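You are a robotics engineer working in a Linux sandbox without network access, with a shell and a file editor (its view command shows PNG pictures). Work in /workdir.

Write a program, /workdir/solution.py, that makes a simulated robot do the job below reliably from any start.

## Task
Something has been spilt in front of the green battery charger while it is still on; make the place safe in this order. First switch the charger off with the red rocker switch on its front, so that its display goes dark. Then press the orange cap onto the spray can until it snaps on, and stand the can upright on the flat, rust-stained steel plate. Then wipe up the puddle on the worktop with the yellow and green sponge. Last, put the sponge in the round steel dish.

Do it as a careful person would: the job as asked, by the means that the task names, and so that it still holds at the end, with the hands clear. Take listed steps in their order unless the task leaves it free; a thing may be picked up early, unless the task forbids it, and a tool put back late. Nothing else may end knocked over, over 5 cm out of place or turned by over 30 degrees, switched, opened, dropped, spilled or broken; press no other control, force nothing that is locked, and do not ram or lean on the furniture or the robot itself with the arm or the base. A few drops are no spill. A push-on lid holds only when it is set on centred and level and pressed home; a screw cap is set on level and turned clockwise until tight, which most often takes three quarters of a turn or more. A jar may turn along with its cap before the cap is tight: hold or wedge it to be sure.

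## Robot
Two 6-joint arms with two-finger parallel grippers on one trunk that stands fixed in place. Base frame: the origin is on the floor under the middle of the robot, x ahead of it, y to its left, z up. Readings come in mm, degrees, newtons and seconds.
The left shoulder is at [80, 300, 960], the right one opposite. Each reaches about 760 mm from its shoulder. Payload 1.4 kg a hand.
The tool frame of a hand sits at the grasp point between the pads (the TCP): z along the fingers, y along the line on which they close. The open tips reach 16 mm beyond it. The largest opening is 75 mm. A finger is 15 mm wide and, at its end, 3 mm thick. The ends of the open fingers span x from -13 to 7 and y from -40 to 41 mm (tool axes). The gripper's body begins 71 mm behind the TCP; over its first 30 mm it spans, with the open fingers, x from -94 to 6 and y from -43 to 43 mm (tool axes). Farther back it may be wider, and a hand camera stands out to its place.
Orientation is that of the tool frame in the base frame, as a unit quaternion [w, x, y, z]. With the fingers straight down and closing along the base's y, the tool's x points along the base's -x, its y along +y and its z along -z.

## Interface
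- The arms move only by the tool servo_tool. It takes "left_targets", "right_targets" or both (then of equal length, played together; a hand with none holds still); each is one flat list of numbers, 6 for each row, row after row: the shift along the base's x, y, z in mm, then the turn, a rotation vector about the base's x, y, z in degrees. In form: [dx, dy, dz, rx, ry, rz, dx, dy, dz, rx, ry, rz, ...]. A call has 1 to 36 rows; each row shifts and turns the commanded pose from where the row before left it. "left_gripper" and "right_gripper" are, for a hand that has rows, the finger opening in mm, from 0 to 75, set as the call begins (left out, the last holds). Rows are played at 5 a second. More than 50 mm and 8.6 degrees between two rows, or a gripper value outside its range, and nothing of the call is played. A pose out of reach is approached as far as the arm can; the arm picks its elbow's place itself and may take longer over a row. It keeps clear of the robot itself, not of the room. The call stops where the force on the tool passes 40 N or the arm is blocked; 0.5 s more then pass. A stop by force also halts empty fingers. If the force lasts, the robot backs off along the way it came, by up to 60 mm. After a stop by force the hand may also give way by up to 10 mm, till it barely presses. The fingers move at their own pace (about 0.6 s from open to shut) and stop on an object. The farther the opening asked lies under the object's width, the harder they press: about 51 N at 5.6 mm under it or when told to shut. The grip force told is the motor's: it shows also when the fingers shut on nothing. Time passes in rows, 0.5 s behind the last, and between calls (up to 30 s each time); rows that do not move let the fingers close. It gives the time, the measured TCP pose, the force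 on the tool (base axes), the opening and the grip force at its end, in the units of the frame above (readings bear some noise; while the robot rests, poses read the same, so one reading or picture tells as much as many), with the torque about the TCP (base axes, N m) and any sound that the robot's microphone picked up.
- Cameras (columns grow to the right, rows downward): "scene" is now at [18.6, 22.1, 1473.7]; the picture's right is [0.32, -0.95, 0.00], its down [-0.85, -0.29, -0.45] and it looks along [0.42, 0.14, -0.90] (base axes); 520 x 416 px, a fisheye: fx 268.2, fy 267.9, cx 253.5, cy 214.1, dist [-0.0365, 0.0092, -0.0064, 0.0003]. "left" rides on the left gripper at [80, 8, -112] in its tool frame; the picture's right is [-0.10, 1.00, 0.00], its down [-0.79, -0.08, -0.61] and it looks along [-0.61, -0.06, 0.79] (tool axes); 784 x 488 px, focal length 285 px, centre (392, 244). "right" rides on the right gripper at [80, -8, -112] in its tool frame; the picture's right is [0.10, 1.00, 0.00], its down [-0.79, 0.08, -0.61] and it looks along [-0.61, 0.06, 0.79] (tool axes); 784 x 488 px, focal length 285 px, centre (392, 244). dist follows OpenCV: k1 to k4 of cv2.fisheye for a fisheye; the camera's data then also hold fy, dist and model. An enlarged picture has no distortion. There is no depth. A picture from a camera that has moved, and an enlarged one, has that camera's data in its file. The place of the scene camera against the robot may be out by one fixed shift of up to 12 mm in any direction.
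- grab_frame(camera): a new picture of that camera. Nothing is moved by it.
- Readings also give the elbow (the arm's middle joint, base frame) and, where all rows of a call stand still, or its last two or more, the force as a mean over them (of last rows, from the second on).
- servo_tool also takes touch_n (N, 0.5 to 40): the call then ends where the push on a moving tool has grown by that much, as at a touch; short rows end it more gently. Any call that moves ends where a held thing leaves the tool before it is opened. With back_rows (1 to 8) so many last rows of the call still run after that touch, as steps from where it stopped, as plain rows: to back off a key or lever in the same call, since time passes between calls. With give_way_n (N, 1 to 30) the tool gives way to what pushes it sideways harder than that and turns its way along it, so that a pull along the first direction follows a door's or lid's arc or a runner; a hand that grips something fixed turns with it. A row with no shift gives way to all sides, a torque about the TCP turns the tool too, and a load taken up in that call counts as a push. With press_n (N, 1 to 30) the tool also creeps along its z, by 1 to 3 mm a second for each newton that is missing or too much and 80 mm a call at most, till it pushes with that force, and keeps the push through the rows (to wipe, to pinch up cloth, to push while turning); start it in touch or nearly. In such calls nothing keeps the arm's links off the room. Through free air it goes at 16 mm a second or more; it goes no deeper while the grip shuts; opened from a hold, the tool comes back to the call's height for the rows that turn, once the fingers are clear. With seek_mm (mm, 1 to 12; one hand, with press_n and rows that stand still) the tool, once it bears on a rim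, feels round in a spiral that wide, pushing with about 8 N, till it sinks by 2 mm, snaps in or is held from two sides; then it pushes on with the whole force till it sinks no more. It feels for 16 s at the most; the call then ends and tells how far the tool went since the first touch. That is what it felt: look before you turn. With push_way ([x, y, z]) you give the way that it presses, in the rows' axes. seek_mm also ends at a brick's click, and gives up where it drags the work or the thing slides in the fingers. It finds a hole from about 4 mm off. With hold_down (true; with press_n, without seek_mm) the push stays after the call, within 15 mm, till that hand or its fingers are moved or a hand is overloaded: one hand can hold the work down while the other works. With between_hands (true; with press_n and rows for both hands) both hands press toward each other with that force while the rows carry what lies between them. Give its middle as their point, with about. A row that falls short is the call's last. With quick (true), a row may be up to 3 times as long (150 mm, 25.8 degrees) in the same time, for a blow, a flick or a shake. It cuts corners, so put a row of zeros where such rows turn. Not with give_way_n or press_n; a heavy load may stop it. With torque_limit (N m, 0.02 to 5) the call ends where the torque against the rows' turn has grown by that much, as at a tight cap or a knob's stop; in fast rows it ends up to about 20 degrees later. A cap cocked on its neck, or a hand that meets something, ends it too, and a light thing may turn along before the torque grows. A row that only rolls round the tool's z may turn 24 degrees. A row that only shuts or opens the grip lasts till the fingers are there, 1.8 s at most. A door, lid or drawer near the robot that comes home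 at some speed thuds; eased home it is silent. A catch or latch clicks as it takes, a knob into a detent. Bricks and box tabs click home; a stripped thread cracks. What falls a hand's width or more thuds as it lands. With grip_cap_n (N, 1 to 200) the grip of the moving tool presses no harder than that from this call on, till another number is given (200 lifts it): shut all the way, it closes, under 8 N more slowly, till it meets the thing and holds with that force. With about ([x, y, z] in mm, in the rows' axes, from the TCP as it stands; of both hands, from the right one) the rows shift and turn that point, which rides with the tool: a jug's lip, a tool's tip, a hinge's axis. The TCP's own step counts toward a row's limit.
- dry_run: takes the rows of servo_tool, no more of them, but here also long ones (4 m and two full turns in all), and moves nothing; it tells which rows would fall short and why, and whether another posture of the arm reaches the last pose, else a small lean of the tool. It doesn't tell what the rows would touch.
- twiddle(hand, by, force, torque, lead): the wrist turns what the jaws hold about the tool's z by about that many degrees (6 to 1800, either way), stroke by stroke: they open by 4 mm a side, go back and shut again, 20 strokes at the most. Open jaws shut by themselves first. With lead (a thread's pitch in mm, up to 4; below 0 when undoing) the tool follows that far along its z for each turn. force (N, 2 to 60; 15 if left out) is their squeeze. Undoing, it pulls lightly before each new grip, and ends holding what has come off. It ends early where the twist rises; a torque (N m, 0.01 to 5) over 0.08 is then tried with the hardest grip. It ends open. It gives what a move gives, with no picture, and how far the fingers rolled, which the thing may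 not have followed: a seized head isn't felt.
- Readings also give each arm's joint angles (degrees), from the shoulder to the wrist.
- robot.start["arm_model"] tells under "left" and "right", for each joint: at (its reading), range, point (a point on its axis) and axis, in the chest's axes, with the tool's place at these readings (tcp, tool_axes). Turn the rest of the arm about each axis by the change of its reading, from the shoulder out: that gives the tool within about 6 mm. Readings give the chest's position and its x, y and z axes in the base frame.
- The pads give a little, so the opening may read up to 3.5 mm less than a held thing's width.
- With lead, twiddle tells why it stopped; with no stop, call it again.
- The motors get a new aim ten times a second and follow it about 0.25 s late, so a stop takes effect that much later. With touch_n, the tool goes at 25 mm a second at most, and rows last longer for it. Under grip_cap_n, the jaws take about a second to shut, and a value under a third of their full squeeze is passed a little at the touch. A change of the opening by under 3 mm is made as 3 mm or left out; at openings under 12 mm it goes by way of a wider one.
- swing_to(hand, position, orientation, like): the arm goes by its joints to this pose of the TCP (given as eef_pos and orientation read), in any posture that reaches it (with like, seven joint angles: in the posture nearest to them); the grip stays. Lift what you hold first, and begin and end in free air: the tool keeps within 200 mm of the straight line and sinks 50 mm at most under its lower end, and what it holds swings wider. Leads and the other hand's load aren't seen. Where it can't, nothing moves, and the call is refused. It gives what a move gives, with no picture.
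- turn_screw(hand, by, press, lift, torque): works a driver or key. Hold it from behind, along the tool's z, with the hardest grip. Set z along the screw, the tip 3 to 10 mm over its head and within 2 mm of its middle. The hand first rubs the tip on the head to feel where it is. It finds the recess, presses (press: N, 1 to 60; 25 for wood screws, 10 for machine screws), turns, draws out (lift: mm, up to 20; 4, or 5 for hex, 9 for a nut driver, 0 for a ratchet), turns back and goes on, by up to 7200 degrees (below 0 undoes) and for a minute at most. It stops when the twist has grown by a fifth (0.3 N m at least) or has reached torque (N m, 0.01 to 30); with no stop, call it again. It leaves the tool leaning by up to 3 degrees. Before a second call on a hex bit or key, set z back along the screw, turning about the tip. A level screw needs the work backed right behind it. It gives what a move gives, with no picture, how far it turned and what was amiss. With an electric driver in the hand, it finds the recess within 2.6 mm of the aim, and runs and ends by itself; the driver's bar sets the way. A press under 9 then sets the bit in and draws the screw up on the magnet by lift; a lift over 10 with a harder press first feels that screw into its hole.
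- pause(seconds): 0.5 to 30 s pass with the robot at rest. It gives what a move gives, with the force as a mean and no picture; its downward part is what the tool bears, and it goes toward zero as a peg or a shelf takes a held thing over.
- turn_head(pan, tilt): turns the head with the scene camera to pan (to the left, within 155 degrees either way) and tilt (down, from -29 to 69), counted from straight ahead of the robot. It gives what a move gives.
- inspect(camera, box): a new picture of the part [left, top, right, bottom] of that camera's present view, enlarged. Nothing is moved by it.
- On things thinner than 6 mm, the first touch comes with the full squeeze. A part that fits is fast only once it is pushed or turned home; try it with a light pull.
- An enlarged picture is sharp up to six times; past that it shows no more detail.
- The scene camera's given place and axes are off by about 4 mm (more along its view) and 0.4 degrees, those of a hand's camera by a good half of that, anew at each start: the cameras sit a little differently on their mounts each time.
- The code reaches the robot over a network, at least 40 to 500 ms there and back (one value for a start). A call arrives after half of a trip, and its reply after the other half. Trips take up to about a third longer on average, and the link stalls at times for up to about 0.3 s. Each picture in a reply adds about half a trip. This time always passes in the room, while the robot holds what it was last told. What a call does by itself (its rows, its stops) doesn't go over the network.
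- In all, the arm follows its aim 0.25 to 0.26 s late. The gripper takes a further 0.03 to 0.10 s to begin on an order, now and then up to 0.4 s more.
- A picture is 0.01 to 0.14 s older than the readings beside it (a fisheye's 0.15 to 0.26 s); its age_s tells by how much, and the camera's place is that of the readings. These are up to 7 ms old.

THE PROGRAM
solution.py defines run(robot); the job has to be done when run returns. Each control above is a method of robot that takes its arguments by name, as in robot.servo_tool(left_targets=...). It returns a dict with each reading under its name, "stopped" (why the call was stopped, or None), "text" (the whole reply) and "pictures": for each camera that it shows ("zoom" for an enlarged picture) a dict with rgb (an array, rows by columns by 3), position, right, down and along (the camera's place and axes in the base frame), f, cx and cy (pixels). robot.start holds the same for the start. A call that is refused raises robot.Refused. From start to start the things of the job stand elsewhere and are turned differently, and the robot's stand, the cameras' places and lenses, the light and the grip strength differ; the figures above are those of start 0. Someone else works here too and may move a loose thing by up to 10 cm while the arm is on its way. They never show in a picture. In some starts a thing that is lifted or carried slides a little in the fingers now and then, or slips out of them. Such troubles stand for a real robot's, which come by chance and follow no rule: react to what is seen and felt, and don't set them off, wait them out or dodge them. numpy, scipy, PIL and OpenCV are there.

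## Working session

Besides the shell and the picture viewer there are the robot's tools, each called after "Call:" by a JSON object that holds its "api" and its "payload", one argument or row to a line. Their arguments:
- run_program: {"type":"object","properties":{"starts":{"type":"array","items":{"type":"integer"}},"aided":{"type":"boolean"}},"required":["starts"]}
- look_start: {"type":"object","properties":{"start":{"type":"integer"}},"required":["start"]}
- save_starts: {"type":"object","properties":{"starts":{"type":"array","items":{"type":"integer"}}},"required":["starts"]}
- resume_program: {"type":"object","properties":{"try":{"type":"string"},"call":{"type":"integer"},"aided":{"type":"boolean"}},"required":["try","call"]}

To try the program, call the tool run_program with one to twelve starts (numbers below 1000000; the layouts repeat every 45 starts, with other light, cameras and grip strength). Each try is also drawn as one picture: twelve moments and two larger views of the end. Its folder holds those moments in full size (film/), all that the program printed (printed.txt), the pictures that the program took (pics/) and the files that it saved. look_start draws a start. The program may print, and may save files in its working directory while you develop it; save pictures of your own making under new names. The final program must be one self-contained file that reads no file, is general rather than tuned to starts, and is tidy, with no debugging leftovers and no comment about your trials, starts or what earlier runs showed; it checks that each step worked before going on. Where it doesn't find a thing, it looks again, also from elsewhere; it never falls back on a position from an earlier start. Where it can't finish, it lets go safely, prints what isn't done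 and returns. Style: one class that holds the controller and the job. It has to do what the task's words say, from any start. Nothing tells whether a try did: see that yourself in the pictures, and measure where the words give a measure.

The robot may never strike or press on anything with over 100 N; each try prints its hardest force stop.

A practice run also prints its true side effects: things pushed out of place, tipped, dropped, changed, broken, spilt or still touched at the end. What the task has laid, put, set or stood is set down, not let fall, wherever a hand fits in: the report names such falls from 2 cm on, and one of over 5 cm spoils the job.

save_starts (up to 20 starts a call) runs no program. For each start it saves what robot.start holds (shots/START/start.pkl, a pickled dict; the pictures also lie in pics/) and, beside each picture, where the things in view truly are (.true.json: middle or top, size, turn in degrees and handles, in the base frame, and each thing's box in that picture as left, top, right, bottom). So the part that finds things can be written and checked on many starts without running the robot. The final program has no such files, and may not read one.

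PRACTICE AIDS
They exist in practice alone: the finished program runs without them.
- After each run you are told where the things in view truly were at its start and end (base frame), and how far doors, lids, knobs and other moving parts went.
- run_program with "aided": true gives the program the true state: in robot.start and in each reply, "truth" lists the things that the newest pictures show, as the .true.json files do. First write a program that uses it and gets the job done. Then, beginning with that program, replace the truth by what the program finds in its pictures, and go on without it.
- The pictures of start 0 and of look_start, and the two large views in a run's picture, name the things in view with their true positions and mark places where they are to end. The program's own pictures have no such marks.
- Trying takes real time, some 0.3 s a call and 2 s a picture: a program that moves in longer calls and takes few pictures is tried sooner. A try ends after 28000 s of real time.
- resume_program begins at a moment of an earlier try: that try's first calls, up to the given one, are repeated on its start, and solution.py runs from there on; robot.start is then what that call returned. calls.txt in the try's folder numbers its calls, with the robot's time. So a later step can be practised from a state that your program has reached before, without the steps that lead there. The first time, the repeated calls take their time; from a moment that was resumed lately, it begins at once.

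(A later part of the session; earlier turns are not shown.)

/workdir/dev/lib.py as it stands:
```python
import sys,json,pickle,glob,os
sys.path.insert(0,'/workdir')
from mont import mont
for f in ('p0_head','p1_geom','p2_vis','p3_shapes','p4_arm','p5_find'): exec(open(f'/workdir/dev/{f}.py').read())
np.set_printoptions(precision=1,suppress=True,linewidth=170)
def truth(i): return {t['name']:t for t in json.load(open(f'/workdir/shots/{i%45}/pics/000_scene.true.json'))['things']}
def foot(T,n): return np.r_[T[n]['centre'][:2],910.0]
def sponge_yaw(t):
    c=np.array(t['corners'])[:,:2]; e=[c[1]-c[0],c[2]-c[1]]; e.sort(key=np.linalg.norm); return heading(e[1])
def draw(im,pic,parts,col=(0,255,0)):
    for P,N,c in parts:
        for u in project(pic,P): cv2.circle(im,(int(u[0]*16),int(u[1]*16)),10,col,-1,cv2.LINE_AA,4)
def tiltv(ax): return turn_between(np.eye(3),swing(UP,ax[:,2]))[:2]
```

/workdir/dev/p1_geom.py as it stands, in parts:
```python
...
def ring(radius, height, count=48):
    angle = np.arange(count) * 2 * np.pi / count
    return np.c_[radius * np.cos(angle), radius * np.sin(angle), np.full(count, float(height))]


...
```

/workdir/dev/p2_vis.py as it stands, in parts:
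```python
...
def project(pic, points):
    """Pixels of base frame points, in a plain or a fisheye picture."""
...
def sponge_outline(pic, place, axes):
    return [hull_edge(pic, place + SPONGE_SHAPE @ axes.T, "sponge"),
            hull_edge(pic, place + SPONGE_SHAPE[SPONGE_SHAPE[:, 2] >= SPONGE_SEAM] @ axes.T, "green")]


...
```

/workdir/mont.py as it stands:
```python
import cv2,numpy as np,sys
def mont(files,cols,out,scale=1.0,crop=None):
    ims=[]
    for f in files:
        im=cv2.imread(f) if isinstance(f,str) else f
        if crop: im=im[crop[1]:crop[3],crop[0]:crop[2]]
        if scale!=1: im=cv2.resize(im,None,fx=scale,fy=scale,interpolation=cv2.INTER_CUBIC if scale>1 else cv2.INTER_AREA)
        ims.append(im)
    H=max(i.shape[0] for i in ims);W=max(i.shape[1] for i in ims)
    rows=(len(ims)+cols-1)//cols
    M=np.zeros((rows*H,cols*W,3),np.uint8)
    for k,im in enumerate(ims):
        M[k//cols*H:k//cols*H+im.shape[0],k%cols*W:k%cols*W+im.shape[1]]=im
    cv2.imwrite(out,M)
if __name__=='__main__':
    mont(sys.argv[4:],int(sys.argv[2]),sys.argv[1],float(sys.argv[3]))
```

```bash
cd /workdir; python3 dev/sum.py 034 | cut -c1-330; sed -n '/STEP wipe/,$p' runs/034_start110/log.txt | cut -c1-190
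```

```text
100 settles 48 x1.3 unmet ['4.9/1.8'] ['fit13_cap:0.57', 'fit15_cap:0.61', 'fit17_cap:0.53', 'fit19_cap:0.54'] press; click; snap; wet 1436; wet None
101 settles 51 x1.2 unmet [] ['fit12_cap:0.57', 'fit13_cap:0.60', 'fit15_cap:0.60', 'fit17_cap:0.55', 'fit30_cappedcan:0.60', 'fit31_cappedcan:0.60', 'fit32_cappedcan:0.59', 'fit33_cappedcan:0.58', 'fit34_cappedcan:0.54', 'fit35_cappedcan:0.55', 'fit37_cappedcan:0.58'] press; click; snap; wet 1428; wet None
102 settles 46 x1.2 unmet ['1.8/1.8'] ['fit13_cap:0.53', 'fit17_cap:0.48', 'fit19_cap:0.55', 'fit30_cappedcan:0.60', 'fit31_cappedcan:0.60', 'fit32_cappedcan:0.59', 'fit34_cappedcan:0.56', 'fit35_cappedcan:0.55', 'fit36_cappedcan:0.51', 'fit38_cappedcan:0.52'] press; click; snap; wet 1414; wet None
103 settles 42 x1.2 unmet [] ['fit15_cap:0.57', 'fit17_cap:0.51', 'fit19_cap:0.56', 'fit31_cappedcan:0.60', 'fit33_cappedcan:0.61'] press; click; snap; wet 1399; wet None
104 settles 46 x1.3 unmet [] ['fit17_cap:0.61', 'fit32_cappedcan:0.59', 'fit33_cappedcan:0.60', 'fit34_cappedcan:0.58', 'fit35_cappedcan:0.55', 'fit36_cappedcan:0.58', 'fit37_cappedcan:0.61', 'fit39_cappedcan:0.61'] press; click; snap; wet 1324; STOP row 12 (right hand): the held thing left the tool; the comm; wet None
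105 settles 41 x1.4 unmet ['4.3/1.8'] ['fit17_cap:0.55'] press; click; snap; wet 1410; STOP row 4 (right hand): the held thing left the tool; the comma; wet None
106 settles 45 x1.3 unmet [] ['fit12_cap:0.53', 'fit17_cap:0.57', 'fit31_cappedcan:0.61', 'fit33_cappedcan:0.61'] press; click; snap; wet 1305; wet None
107 settles 48 x1.2 unmet [] ['fit17_cap:0.56', 'fit30_cappedcan:0.59', 'fit31_cappedcan:0.44', 'fit32_cappedcan:0.48', 'fit33_cappedcan:0.46', 'fit34_cappedcan:0.49', 'fit35_cappedcan:0.45', 'fit36_cappedcan:0.46', 'fit38_cappedcan:0.47', 'fit46_sponge:0.48'] press; click; snap; wet 1425; wet None
108 settles 58 x1.2 unmet [] ['fit15_cap:0.61', 'fit17_cap:0.52', 'fit30_cappedcan:0.61', 'fit31_cappedcan:0.60', 'fit32_cappedcan:0.56', 'fit36_cappedcan:0.60', 'fit38_cappedcan:0.58'] press; click; snap; wet 1394; wipe ('the sponge has slipped out of the fingers'); STOP row 2 (right hand): the held thing left the tool; the com
109 settles 41 x1.3 unmet [] ['fit15_cap:0.48', 'fit17_cap:0.49', 'fit19_cap:0.53'] press; click; snap; wet 1410; STOP row 2 (right hand): the held thing left the tool; the comma; wet None
110 settles 45 x1.4 unmet ['5.5/1.6'] ['fit17_cap:0.58', 'fit33_cappedcan:0.59', 'fit34_cappedcan:0.61', 'fit35_cappedcan:0.58', 'fit36_cappedcan:0.60', 'fit37_cappedcan:0.52', 'fit38_cappedcan:0.51', 'fit39_cappedcan:0.50', 'fit41_cappedcan:0.51'] press; click; snap; wet 1308; wet None
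111 settles 42 x1.2 unmet ['2.1/1.8'] ['fit13_cap:0.57', 'fit14_cap:0.59', 'fit17_cap:0.52', 'fit19_cap:0.53', 'fit32_cappedcan:0.59', 'fit33_cappedcan:0.58', 'fit34_cappedcan:0.60', 'fit37_cappedcan:0.60'] press; click; snap; wet 1376; wet None
STEP wipe
SURVEY sc53 458.0 charger [746.8 249.5] -1; capped can [582.8 382.2] -0; sponge [515.5 -265.3] 22; dish [657. -269.5] 0;
WET sc54 (1308, array([550.5, -103.]), array([606. , -35.5]))
t197 grasp_sponge/grip n5 [0. 0. 0.] > [237.2 -521.5 1108.9] op75 g0
t201 grasp_sponge/travel n14 [251.2 248.7 -109.5] > [486.9 -278. 999.9] op75 g0 SETTLE x1 w9 miss [ 2.9 2.6 1.7 0.2 -0.2 0.1] bias [0. 0. 0.]
fit55_sponge grasp_sponge/sight d [4.9 -7.8 18.2] rot [-0.7 -5.4 3.1] share 0.98 shift [ 2.  7.1 -15.5] skew [0.6 5.4 0. ]
t203 take_sponge/grasp_sponge n5 [19.7 3.3 -32.5] > [511.4 -266. 957.] op75 g0
t205 take_sponge/grasp_sponge n5 [3.6 0.7 2.7] > [515.2 -265.2 960.7] op75 g0 SETTLE x2 w4 miss [ 0.3 -0.1 -0.7 -0.1 0.4 0.1] bias [3.7 0.7 2.7]
fit56_sponge grasp_sponge/sight d [-0.9 -2.7 1.1] rot [-0.2 0.1 -0.3] share 0.78 shift [ 2.8  9.6 -16.5] skew [0.8 5.3 0. ]
t207 take_sponge/grasp_sponge n4 [-0.5 -4.3 1.] > [515.1 -264.3 961.2] op75 g0 SETTLE x1 w1.8 miss [ 0.4 -1. -1.1 -0.2 0.1 -0.1] bias [3.7 0.7 2.7]
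fit57_sponge grasp_sponge/sight d [0.5 -1.8 0.3] rot [-0.1 -0. -0.2] share 0.76 shift [ 2.4 11.3 -16.8] skew [0.9 5.3 0. ]
t209 take_sponge/grasp_sponge n5 [0.2 -3.6 -27.8] > [515. -264.7 930.5] op75 g0
t212 take_up/grip n5 [0. 0. 0.] > [517.9 -264.8 933.] op34 g10
t213 take_sponge/grasp_sponge n3 [3.8 0.4 30.8] > [516.6 -264.8 948.7] op34 g9
t215 scrub/travel n3 [-29.6 22.7 12.2] > [492.7 -244.7 968.7] op34 g9 SETTLE x1 w9 miss [-0.3 0.4 3.2 -0.3 -0.2 0.3] bias [3.7 0.7 2.7]
t217 scrub/travel n5 [35.9 67.6 14.5] > [524.8 -177.5 986.3] op34 g9 SETTLE x1 w9 miss [-0.4 0.4 -0.5 -0.2 -0.1 0.4] bias [3.7 0.7 2.7]
t219 scrub/travel n6 [73.3 34.9 -25.5] > [599.6 -141.7 974.2] op34 g10
t220 scrub/travel n2 [-8.1 -2.5 -20.7] > [599.8 -141.1 969.7] op34 g10
t221 scrub/travel n2 [-5.9 -2.3 -11.2] > [599.5 -141.7 967.5] op34 g11
t222 scrub/travel n2 [-3.6 -1.6 0.] > [598.5 -140. 964.7] op34 g11 SETTLE x4 w9 miss [-3.1 -3.1 -6.7 -0.3 2. -0.2] bias [ -7.7 -3.5 -20. ]
t246 wipe/scrub n105 [32.5 11.6 19.1] > [609.3 -124.6 938.1] op34 g9
t249 scrub/travel n6 [-21.6 7.2 62.2] > [590.8 -128.2 996.1] op34 g10
t251 scrub/travel n3 [13.1 5.2 31.4] > [601.8 -124.3 1022.5] op34 g9 SETTLE x2 w9 miss [ 1.3 0.7 4.  0.2 -0.5 0.3] bias [3.4 0.6 7.4]
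t252 scrub/travel n4 [5.8 -42.8 4.] > [611. -164.4 1034.3] op34 g9 SETTLE x1 w9 miss [ 0. -0.9 2.8 0.2 -0.6 0.2] bias [3.4 0.6 7.4]
t254 scrub/travel n5 [7.4 -43.6 -44.1] > [616.6 -207.6 989.1] op34 g10 SETTLE x1 w9 miss [ 2.1 -1.6 3.9 0.1 -0.6 -0.2] bias [3.4 0.6 7.4]
WET sc61 None
STEP stow_sponge
t257 stow_sponge/travel n4 [10.6 -10.6 34.] > [627.2 -219.1 1033.1] op34 g9 SETTLE x1 w9 miss [ 1. -0.4 -2.4 -0.1 0.1 0.5] bias [3.4 0.6 7.4]
t260 stow_sponge/travel n11 [-30.5 -182.1 -4.5] > [598.8 -401.1 1021.5] op34 g9 SETTLE x1 w9 miss [ 0.4 0.6 1.5 -0.4 -0.3 0.4] bias [3.4 0.6 7.4]
SURVEY sc64 458.0 dish [669. -188.5] 0; charger [746.9 249.6] -1; capped can [582.7 382.1] -0;
t267 stow_sponge/travel n13 [73.3 215.4 -5.3] > [669.1 -188.3 1025.1] op34 g10 SETTLE x1 w9 miss [ 2.4 -0.3 -3.8 -0.2 0.2 0.6] bias [3.4 0.6 7.4]
t269 stow_sponge/travel n3 [-0.4 0.3 -28.4] > [670.6 -187.4 985.2] op34 g9 SETTLE x1 w9 miss [ 0.9 -1.2 5.8 -0. -0.9 0.4] bias [3.4 0.6 7.4]
t271 stow_sponge/set_down n5 [0. -0.8 -35.3] > [671. -188.2 955.8] op34 g9 SETTLE x1 w3.5 miss [ 0.5 -0.5 1.2 0. -0.3 0. ] bias [3.4 0.6 7.4]
t277 set_down/press n26 [-0.5 0.5 -15.4] > [673.1 -187.5 952.] op34 g9
t279 release/grip n5 [0. 0. 0.] > [672.9 -188.1 951.2] op74 g0
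t280 set_down/release n4 [1.7 0.1 53.4] > [672.4 -188.6 987.5] op74 g0
t286 park/travel n20 [-433.2 -331.7 119.] > [241. -518.8 1114.6] op74 g0 SETTLE x1 w9 miss [-1. -1.2 -4.6 -1.1 0.5 0. ] bias [3.4 0.6 7.4]
SURVEY sc68 458.0 sponge [690.5 -194.3] 4; dish [658.5 -190.] 0; charger [746.7 249.5] -1; capped can [582.8 382.2] -0;
```

View /workdir/runs/034_start110/film.png

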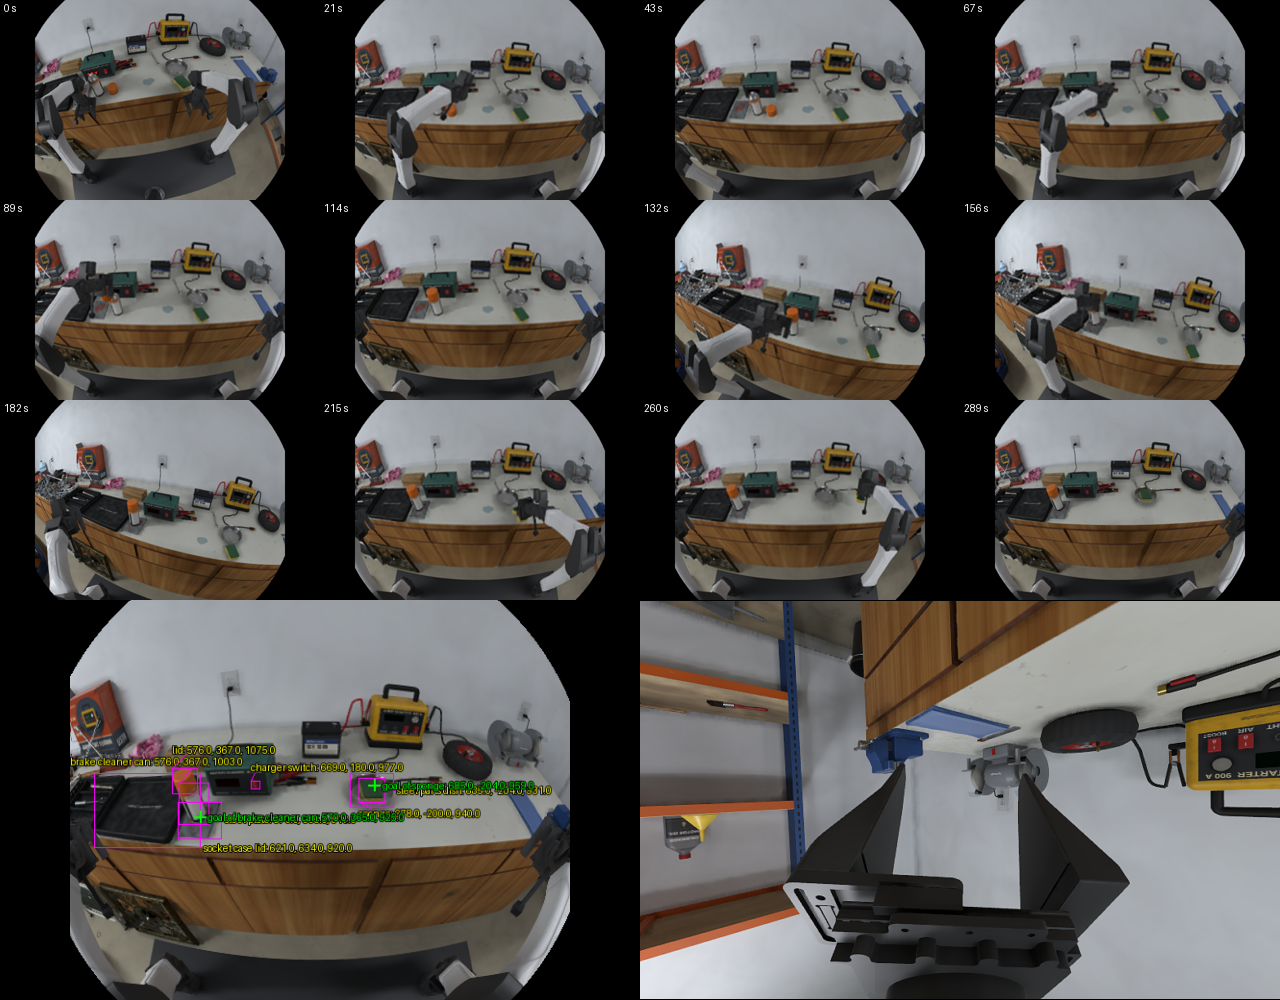

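```bash
cd /workdir; cat > dev/an35.py <<'EOF'
exec(open('dev/lib.py').read())
d='runs/'+sys.argv[1]; ims=[]
for f in sorted(glob.glob(d+'/held*.pkl'),key=lambda f:int(f.split('held')[1][:-4])):
    pic,place,axes,things,who=pickle.load(open(f,'rb')); im=pic['rgb'][...,::-1].copy(); print(f,who,place)
    if 'dish' in things:
        for u in project(pic,things['dish'][0]+ring(74,42)): cv2.circle(im,tuple(np.int32(np.clip(u,-1e4,1e4))),2,(0,255,0),-1)
    draw(im,pic,sponge_outline(pic,place,axes),(255,0,255))
    ims.append(im[::-1,::-1])
mont(ims,3,'v/m1.png',0.65)
EOF
python3 dev/an35.py 034_start110
```

```text
runs/034_start110/held58.pkl take_sponge/grasp_sponge [ 513.9 -265.2  925.7]
runs/034_start110/held59.pkl wipe/scrub [ 596.9 -140.3  941.6]
runs/034_start110/held60.pkl wipe/scrub [ 605.2 -125.2  915.3]
runs/034_start110/held65.pkl wrapped/stow_sponge [ 667.8 -187.2  962.2]
```

View /workdir/v/m1.png

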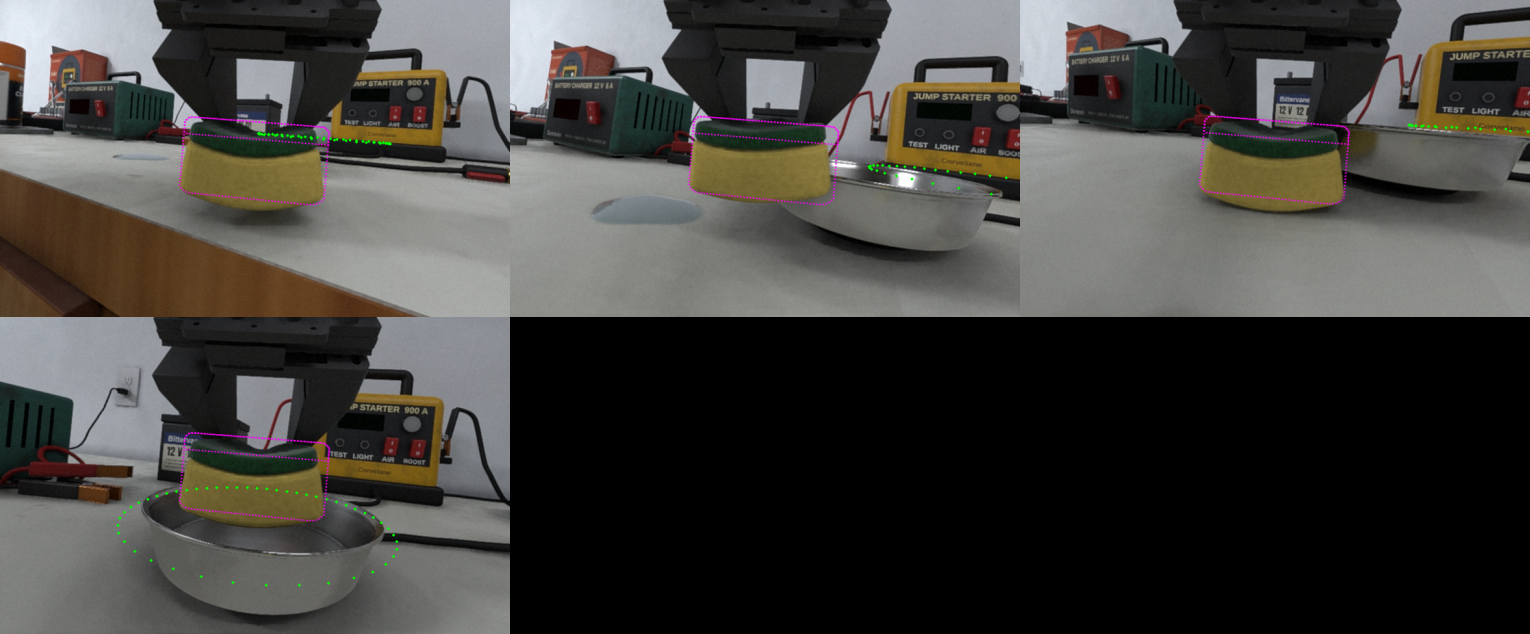

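```bash
cd /workdir; python3 - <<'EOF'
exec(open('dev/lib.py').read())
ims=[]
for d,dish,tags in (('034_start110',[657,-269.5,910],['fit55_sponge','fit56_sponge','fit57_sponge']),('032_start31',[610.5,-374.5,910],['fit44_sponge','fit45_sponge','fit46_sponge'])):
    for t in tags:
        pic=pickle.load(open(f'runs/{d}/{t}.pkl','rb'))[0]; im=pic['rgb'][...,::-1].copy()
        for u in project(pic,np.array(dish)+ring(74,42)): cv2.circle(im,tuple(np.int32(np.clip(u,-1e4,1e4))),2,(0,255,0),-1)
        ims.append(im[::-1,::-1])
mont(ims,3,'v/m1.png',0.65)
EOF
```

```text
(no output)
```

View /workdir/v/m1.png

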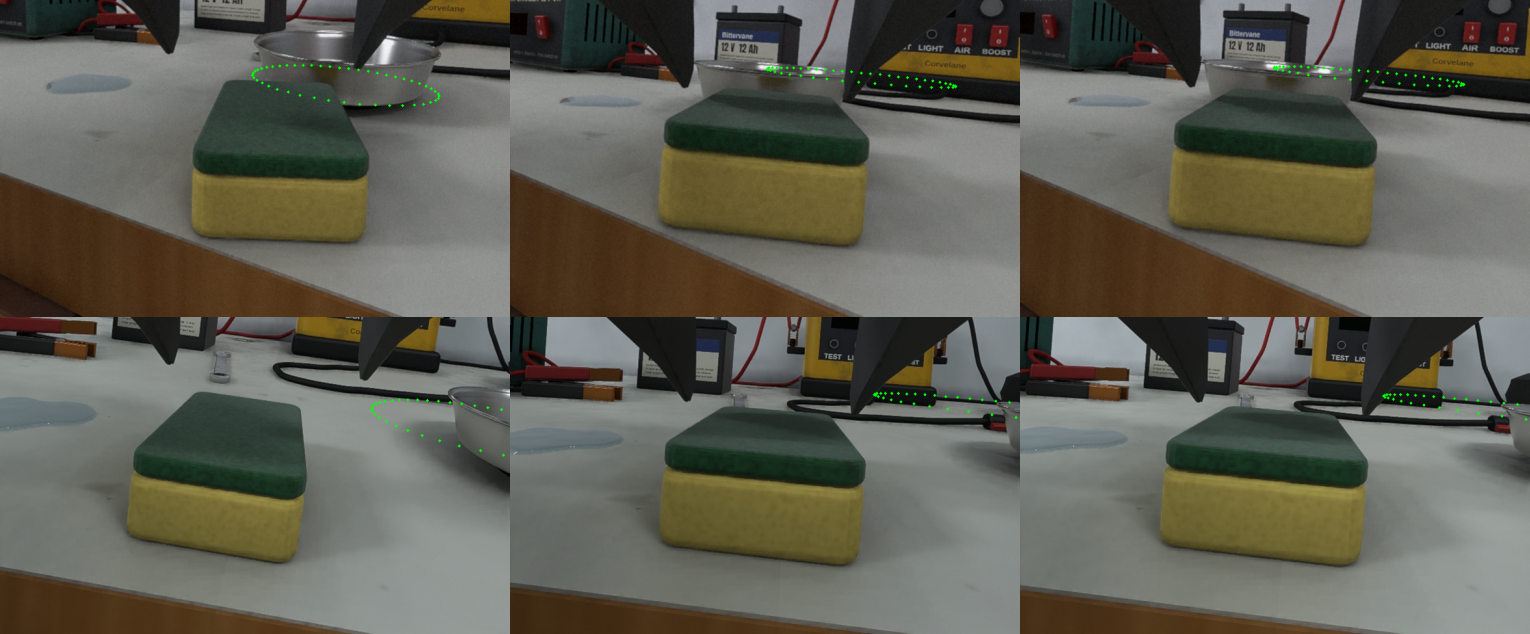

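```bash
cd /workdir; sed -n '/STEP wipe/,$p' runs/034_start108/log.txt | cut -c1-170 | grep -v "^fit" | head -48; python3 dev/an35.py 034_start108
```

```text
STEP wipe
SURVEY sc44 424.0 charger [719.2 197.] -1; capped can [557.9 334.9] 0; plate [547.1 326.7] 2; sponge [596.4 -256.3] 84; dish [583.5 -407.5] 0;
WET sc45 (1394, array([516. , -161.5]), array([573., -91.]))
t159 grasp_sponge/grip n5 [0. 0. 0.] > [241.7 -524.2 1113.8] op75 g0
t163 grasp_sponge/travel n16 [339.2 269. -110.] > [578.6 -254.6 1009.9] op75 g0 SETTLE x1 w9 miss [ 2.7 0.5 -6.2 -0.1 -0.1 -0.6] bias [0. 0. 0.]
t166 take_sponge/grasp_sponge n6 [5.5 -34.1 -35.2] > [595.3 -279. 965.3] op75 g0 SETTLE x1 w4 miss [ 0.3 0.2 -2.2 0.1 -0.2 -0.2] bias [0. 0. 0.]
t167 take_sponge/grasp_sponge n4 [-0.9 -2.3 0.3] > [595.4 -278.2 961.9] op75 g0 SETTLE x1 w1.8 miss [ 0.1 -0.5 1.2 0.1 -0.6 -0.3] bias [0. 0. 0.]
t169 take_sponge/grasp_sponge n5 [0.1 -0.5 -30.1] > [595.5 -280.2 940.2] op75 g0
t170 take_sponge/grasp_sponge n2 [-0.3 0.9 -10.2] > [596.5 -279.6 934.9] op75 g0
t172 take_up/grip n5 [0. 0. 0.] > [598.1 -282.3 938.1] op42 g3
t174 take_sponge/grasp_sponge n3 [3.2 -3.4 34.] > [598.2 -284. 958.7] op42 g1
TROUBLE wipe RuntimeError('the sponge has slipped out of the fingers')
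STEP regroup
t176 regroup/grip n5 [0. 0. 0.] > [240.7 520.4 1111.3] op75 g0
t178 regroup/grip n5 [0. 0. 0.] > [598.7 -283.9 963.1] op75 g0
t179 park/travel n4 [-58.8 15.3 41.9] > [544.6 -266.6 997.6] op75 g0 SETTLE x1 w9 miss [-2.1 -1.5 2.4 0.2 -0.5 -0.6] bias [0. 0. 0.]
t182 park/travel n8 [-141.9 -125.2 66.3] > [399.2 -395.1 1068.3] op75 g0 SETTLE x1 w9 miss [-1.  2.2 -1.1 0.  0.1 -0.1] bias [0. 0. 0.]
t184 park/travel n8 [-158.8 -125.3 46.6] > [238.9 -518.7 1113.7] op75 g0 SETTLE x1 w9 miss [ 1.1 -1.3 -3.7 0.7 0.5 0.2] bias [0. 0. 0.]
STEP wipe
SURVEY sc52 424.0 charger [719.2 197.1] -1; capped can [557.9 334.9] 0; plate [547.1 326.7] 2; sponge [602. -263.3] 72; dish [583.5 -407.5] 0;
t191 grasp_sponge/grip n5 [0. 0. 0.] > [229.5 -528. 1116.8] op75 g0
t195 grasp_sponge/travel n18 [356.2 252.8 -99.6] > [583.6 -276.8 1021.3] op75 g0 SETTLE x1 w9 miss [ 2.1 -0.7 -3.3 -0.1 -0. -0.4] bias [0. 0. 0.]
t198 take_sponge/grasp_sponge n6 [3. 14.6 -46.2] > [598.4 -263.8 972.9] op75 g0 SETTLE x1 w4 miss [ 0.6 1.9 -3.3 0. -0.1 -0.3] bias [0. 0. 0.]
t199 take_sponge/grasp_sponge n4 [-0.7 -0.8 -0.3] > [598.7 -262.3 970.7] op75 g0 SETTLE x1 w1.8 miss [ 0.3 0.4 -1.1 0. -0.3 -0.5] bias [0. 0. 0.]
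t201 take_sponge/grasp_sponge n5 [0.2 0.5 -27.8] > [599.5 -262.6 939.] op75 g0
t203 take_up/grip n5 [0. 0. 0.] > [599.6 -262.2 940.] op45 g5
t204 take_sponge/grasp_sponge n3 [0. -0.3 15.8] > [599.2 -262.3 962.6] op45 g5
t208 wipe/take_sponge n14 [-14.8 31.1 -2.3] > [584.1 -232. 953.3] op45 g4 SETTLE x1 w4 miss [ 0.4 0.9 1.7 0.1 -0.5 -0.6] bias [0. 0. 0.]
t209 take_sponge/set_down n4 [-0. 0.1 -5.3] > [583.4 -231.2 948.4] op45 g4 SETTLE x1 w3.5 miss [ 1.1 0.  1.6 0.1 -0.4 -0.1] bias [0. 0. 0.]
t215 set_down/press n26 [-1.1 -0.1 -13.2] > [582.8 -231.7 939.4] op45 g5
t217 release/grip n5 [0. 0. 0.] > [582.7 -231.5 939.4] op75 g0
t218 set_down/release n4 [-0.8 -0.3 42.2] > [581.1 -232. 972.2] op75 g0
t220 park/travel n3 [-34.7 22.2 24.3] > [549.3 -212.1 1002.6] op75 g0 SETTLE x1 w9 miss [-1.  1.3 0.6 -0.2 0.1 -0.6] bias [0. 0. 0.]
t222 park/travel n9 [-158.5 -161.7 54.9] > [390.2 -368.9 1061.3] op75 g0 SETTLE x1 w9 miss [ 2.  0.2 -0.3 0.2 0.1 -0.5] bias [0. 0. 0.]
t225 park/travel n9 [-148.9 -149.7 51.2] > [239. -520.7 1111.3] op75 g0 SETTLE x1 w9 miss [ 1.  0.7 -1.3 0.1 -0.3 -0.3] bias [0. 0. 0.]
SURVEY sc59 424.0 sponge [583.2 -232.3] 42; charger [719.2 197.1] -1; capped can [557.9 334.9] 0; plate [547.1 326.7] 2; dish [583.5 -407.5] 0;
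t229 grasp_sponge/grip n5 [0. 0. 0.] > [239. -520.8 1111.6] op75 g0
t233 grasp_sponge/travel n16 [322.9 271.1 -109.9] > [561.7 -251. 1003.9] op75 g0 SETTLE x1 w9 miss [ 1.2 0.1 -2.3 -0.2 0.4 -0.3] bias [0. 0. 0.]
t236 take_sponge/grasp_sponge n6 [21. 16.1 -46.3] > [583.2 -230.9 964.3] op75 g0
t237 take_sponge/grasp_sponge n4 [0.1 -2. -3.8] > [583.3 -232.7 960.3] op75 g0 SETTLE x2 w4 miss [-0.  0.4 -0.3 -0.  0.2 -0.2] bias [ 0.1 -1.3 -3.8]
t239 take_sponge/grasp_sponge n4 [0.5 -1. -0.6] > [581.7 -232.3 958.1] op75 g0
t240 take_sponge/grasp_sponge n5 [1.4 0.2 1.7] > [582.7 -231.8 959.] op75 g0 SETTLE x2 w1.8 miss [ 0.6 -0.5 1. -0. -0.1 0.1] bias [ 1.5 -1.3 -2.1]
t242 take_sponge/grasp_sponge n5 [-0.8 1.5 -27.7] > [584.8 -233.4 933.2] op75 g0
STOP stopped in row 2 (right hand): the held thing left the tool; the comma
t245 take_up/grip n5 [0. 0. 0.] > [588.8 -231.6 936.5] op33 g9
t246 take_sponge/grasp_sponge n3 [6.7 0.7 35.3] > [588.1 -232.7 949.6] op33 g9
t248 scrub/travel n4 [-3.6 7.9 33.3] > [584.1 -225.5 981.5] op33 g9 SETTLE x1 w9 miss [ 1.6 1.9 8.3 0.2 -1.2 0.6] bias [ 1.5 -1.3 -2.1]
t249 scrub/travel n4 [-14.2 10.9 -19.5] > [571.2 -214.6 965.4] op33 g9 SETTLE x1 w9 miss [ 0.7 2.  8.7 0.1 -1.2 0.4] bias [ 1.5 -1.3 -2.1]
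runs/034_start108/held49.pkl take_sponge/grasp_sponge [ 596.6 -258.3  930.3]
runs/034_start108/held56.pkl take_sponge/grasp_sponge [ 601.6 -263.3  932.6]
runs/034_start108/held63.pkl take_sponge/grasp_sponge [ 582.  -233.5  923.2]
runs/034_start108/held64.pkl wipe/scrub [ 553.6 -204.2  928.2]
runs/034_start108/held65.pkl wipe/scrub [ 580.1 -189.2  924.4]
runs/034_start108/held70.pkl wrapped/stow_sponge [ 582.3 -403.6  969.5]
```

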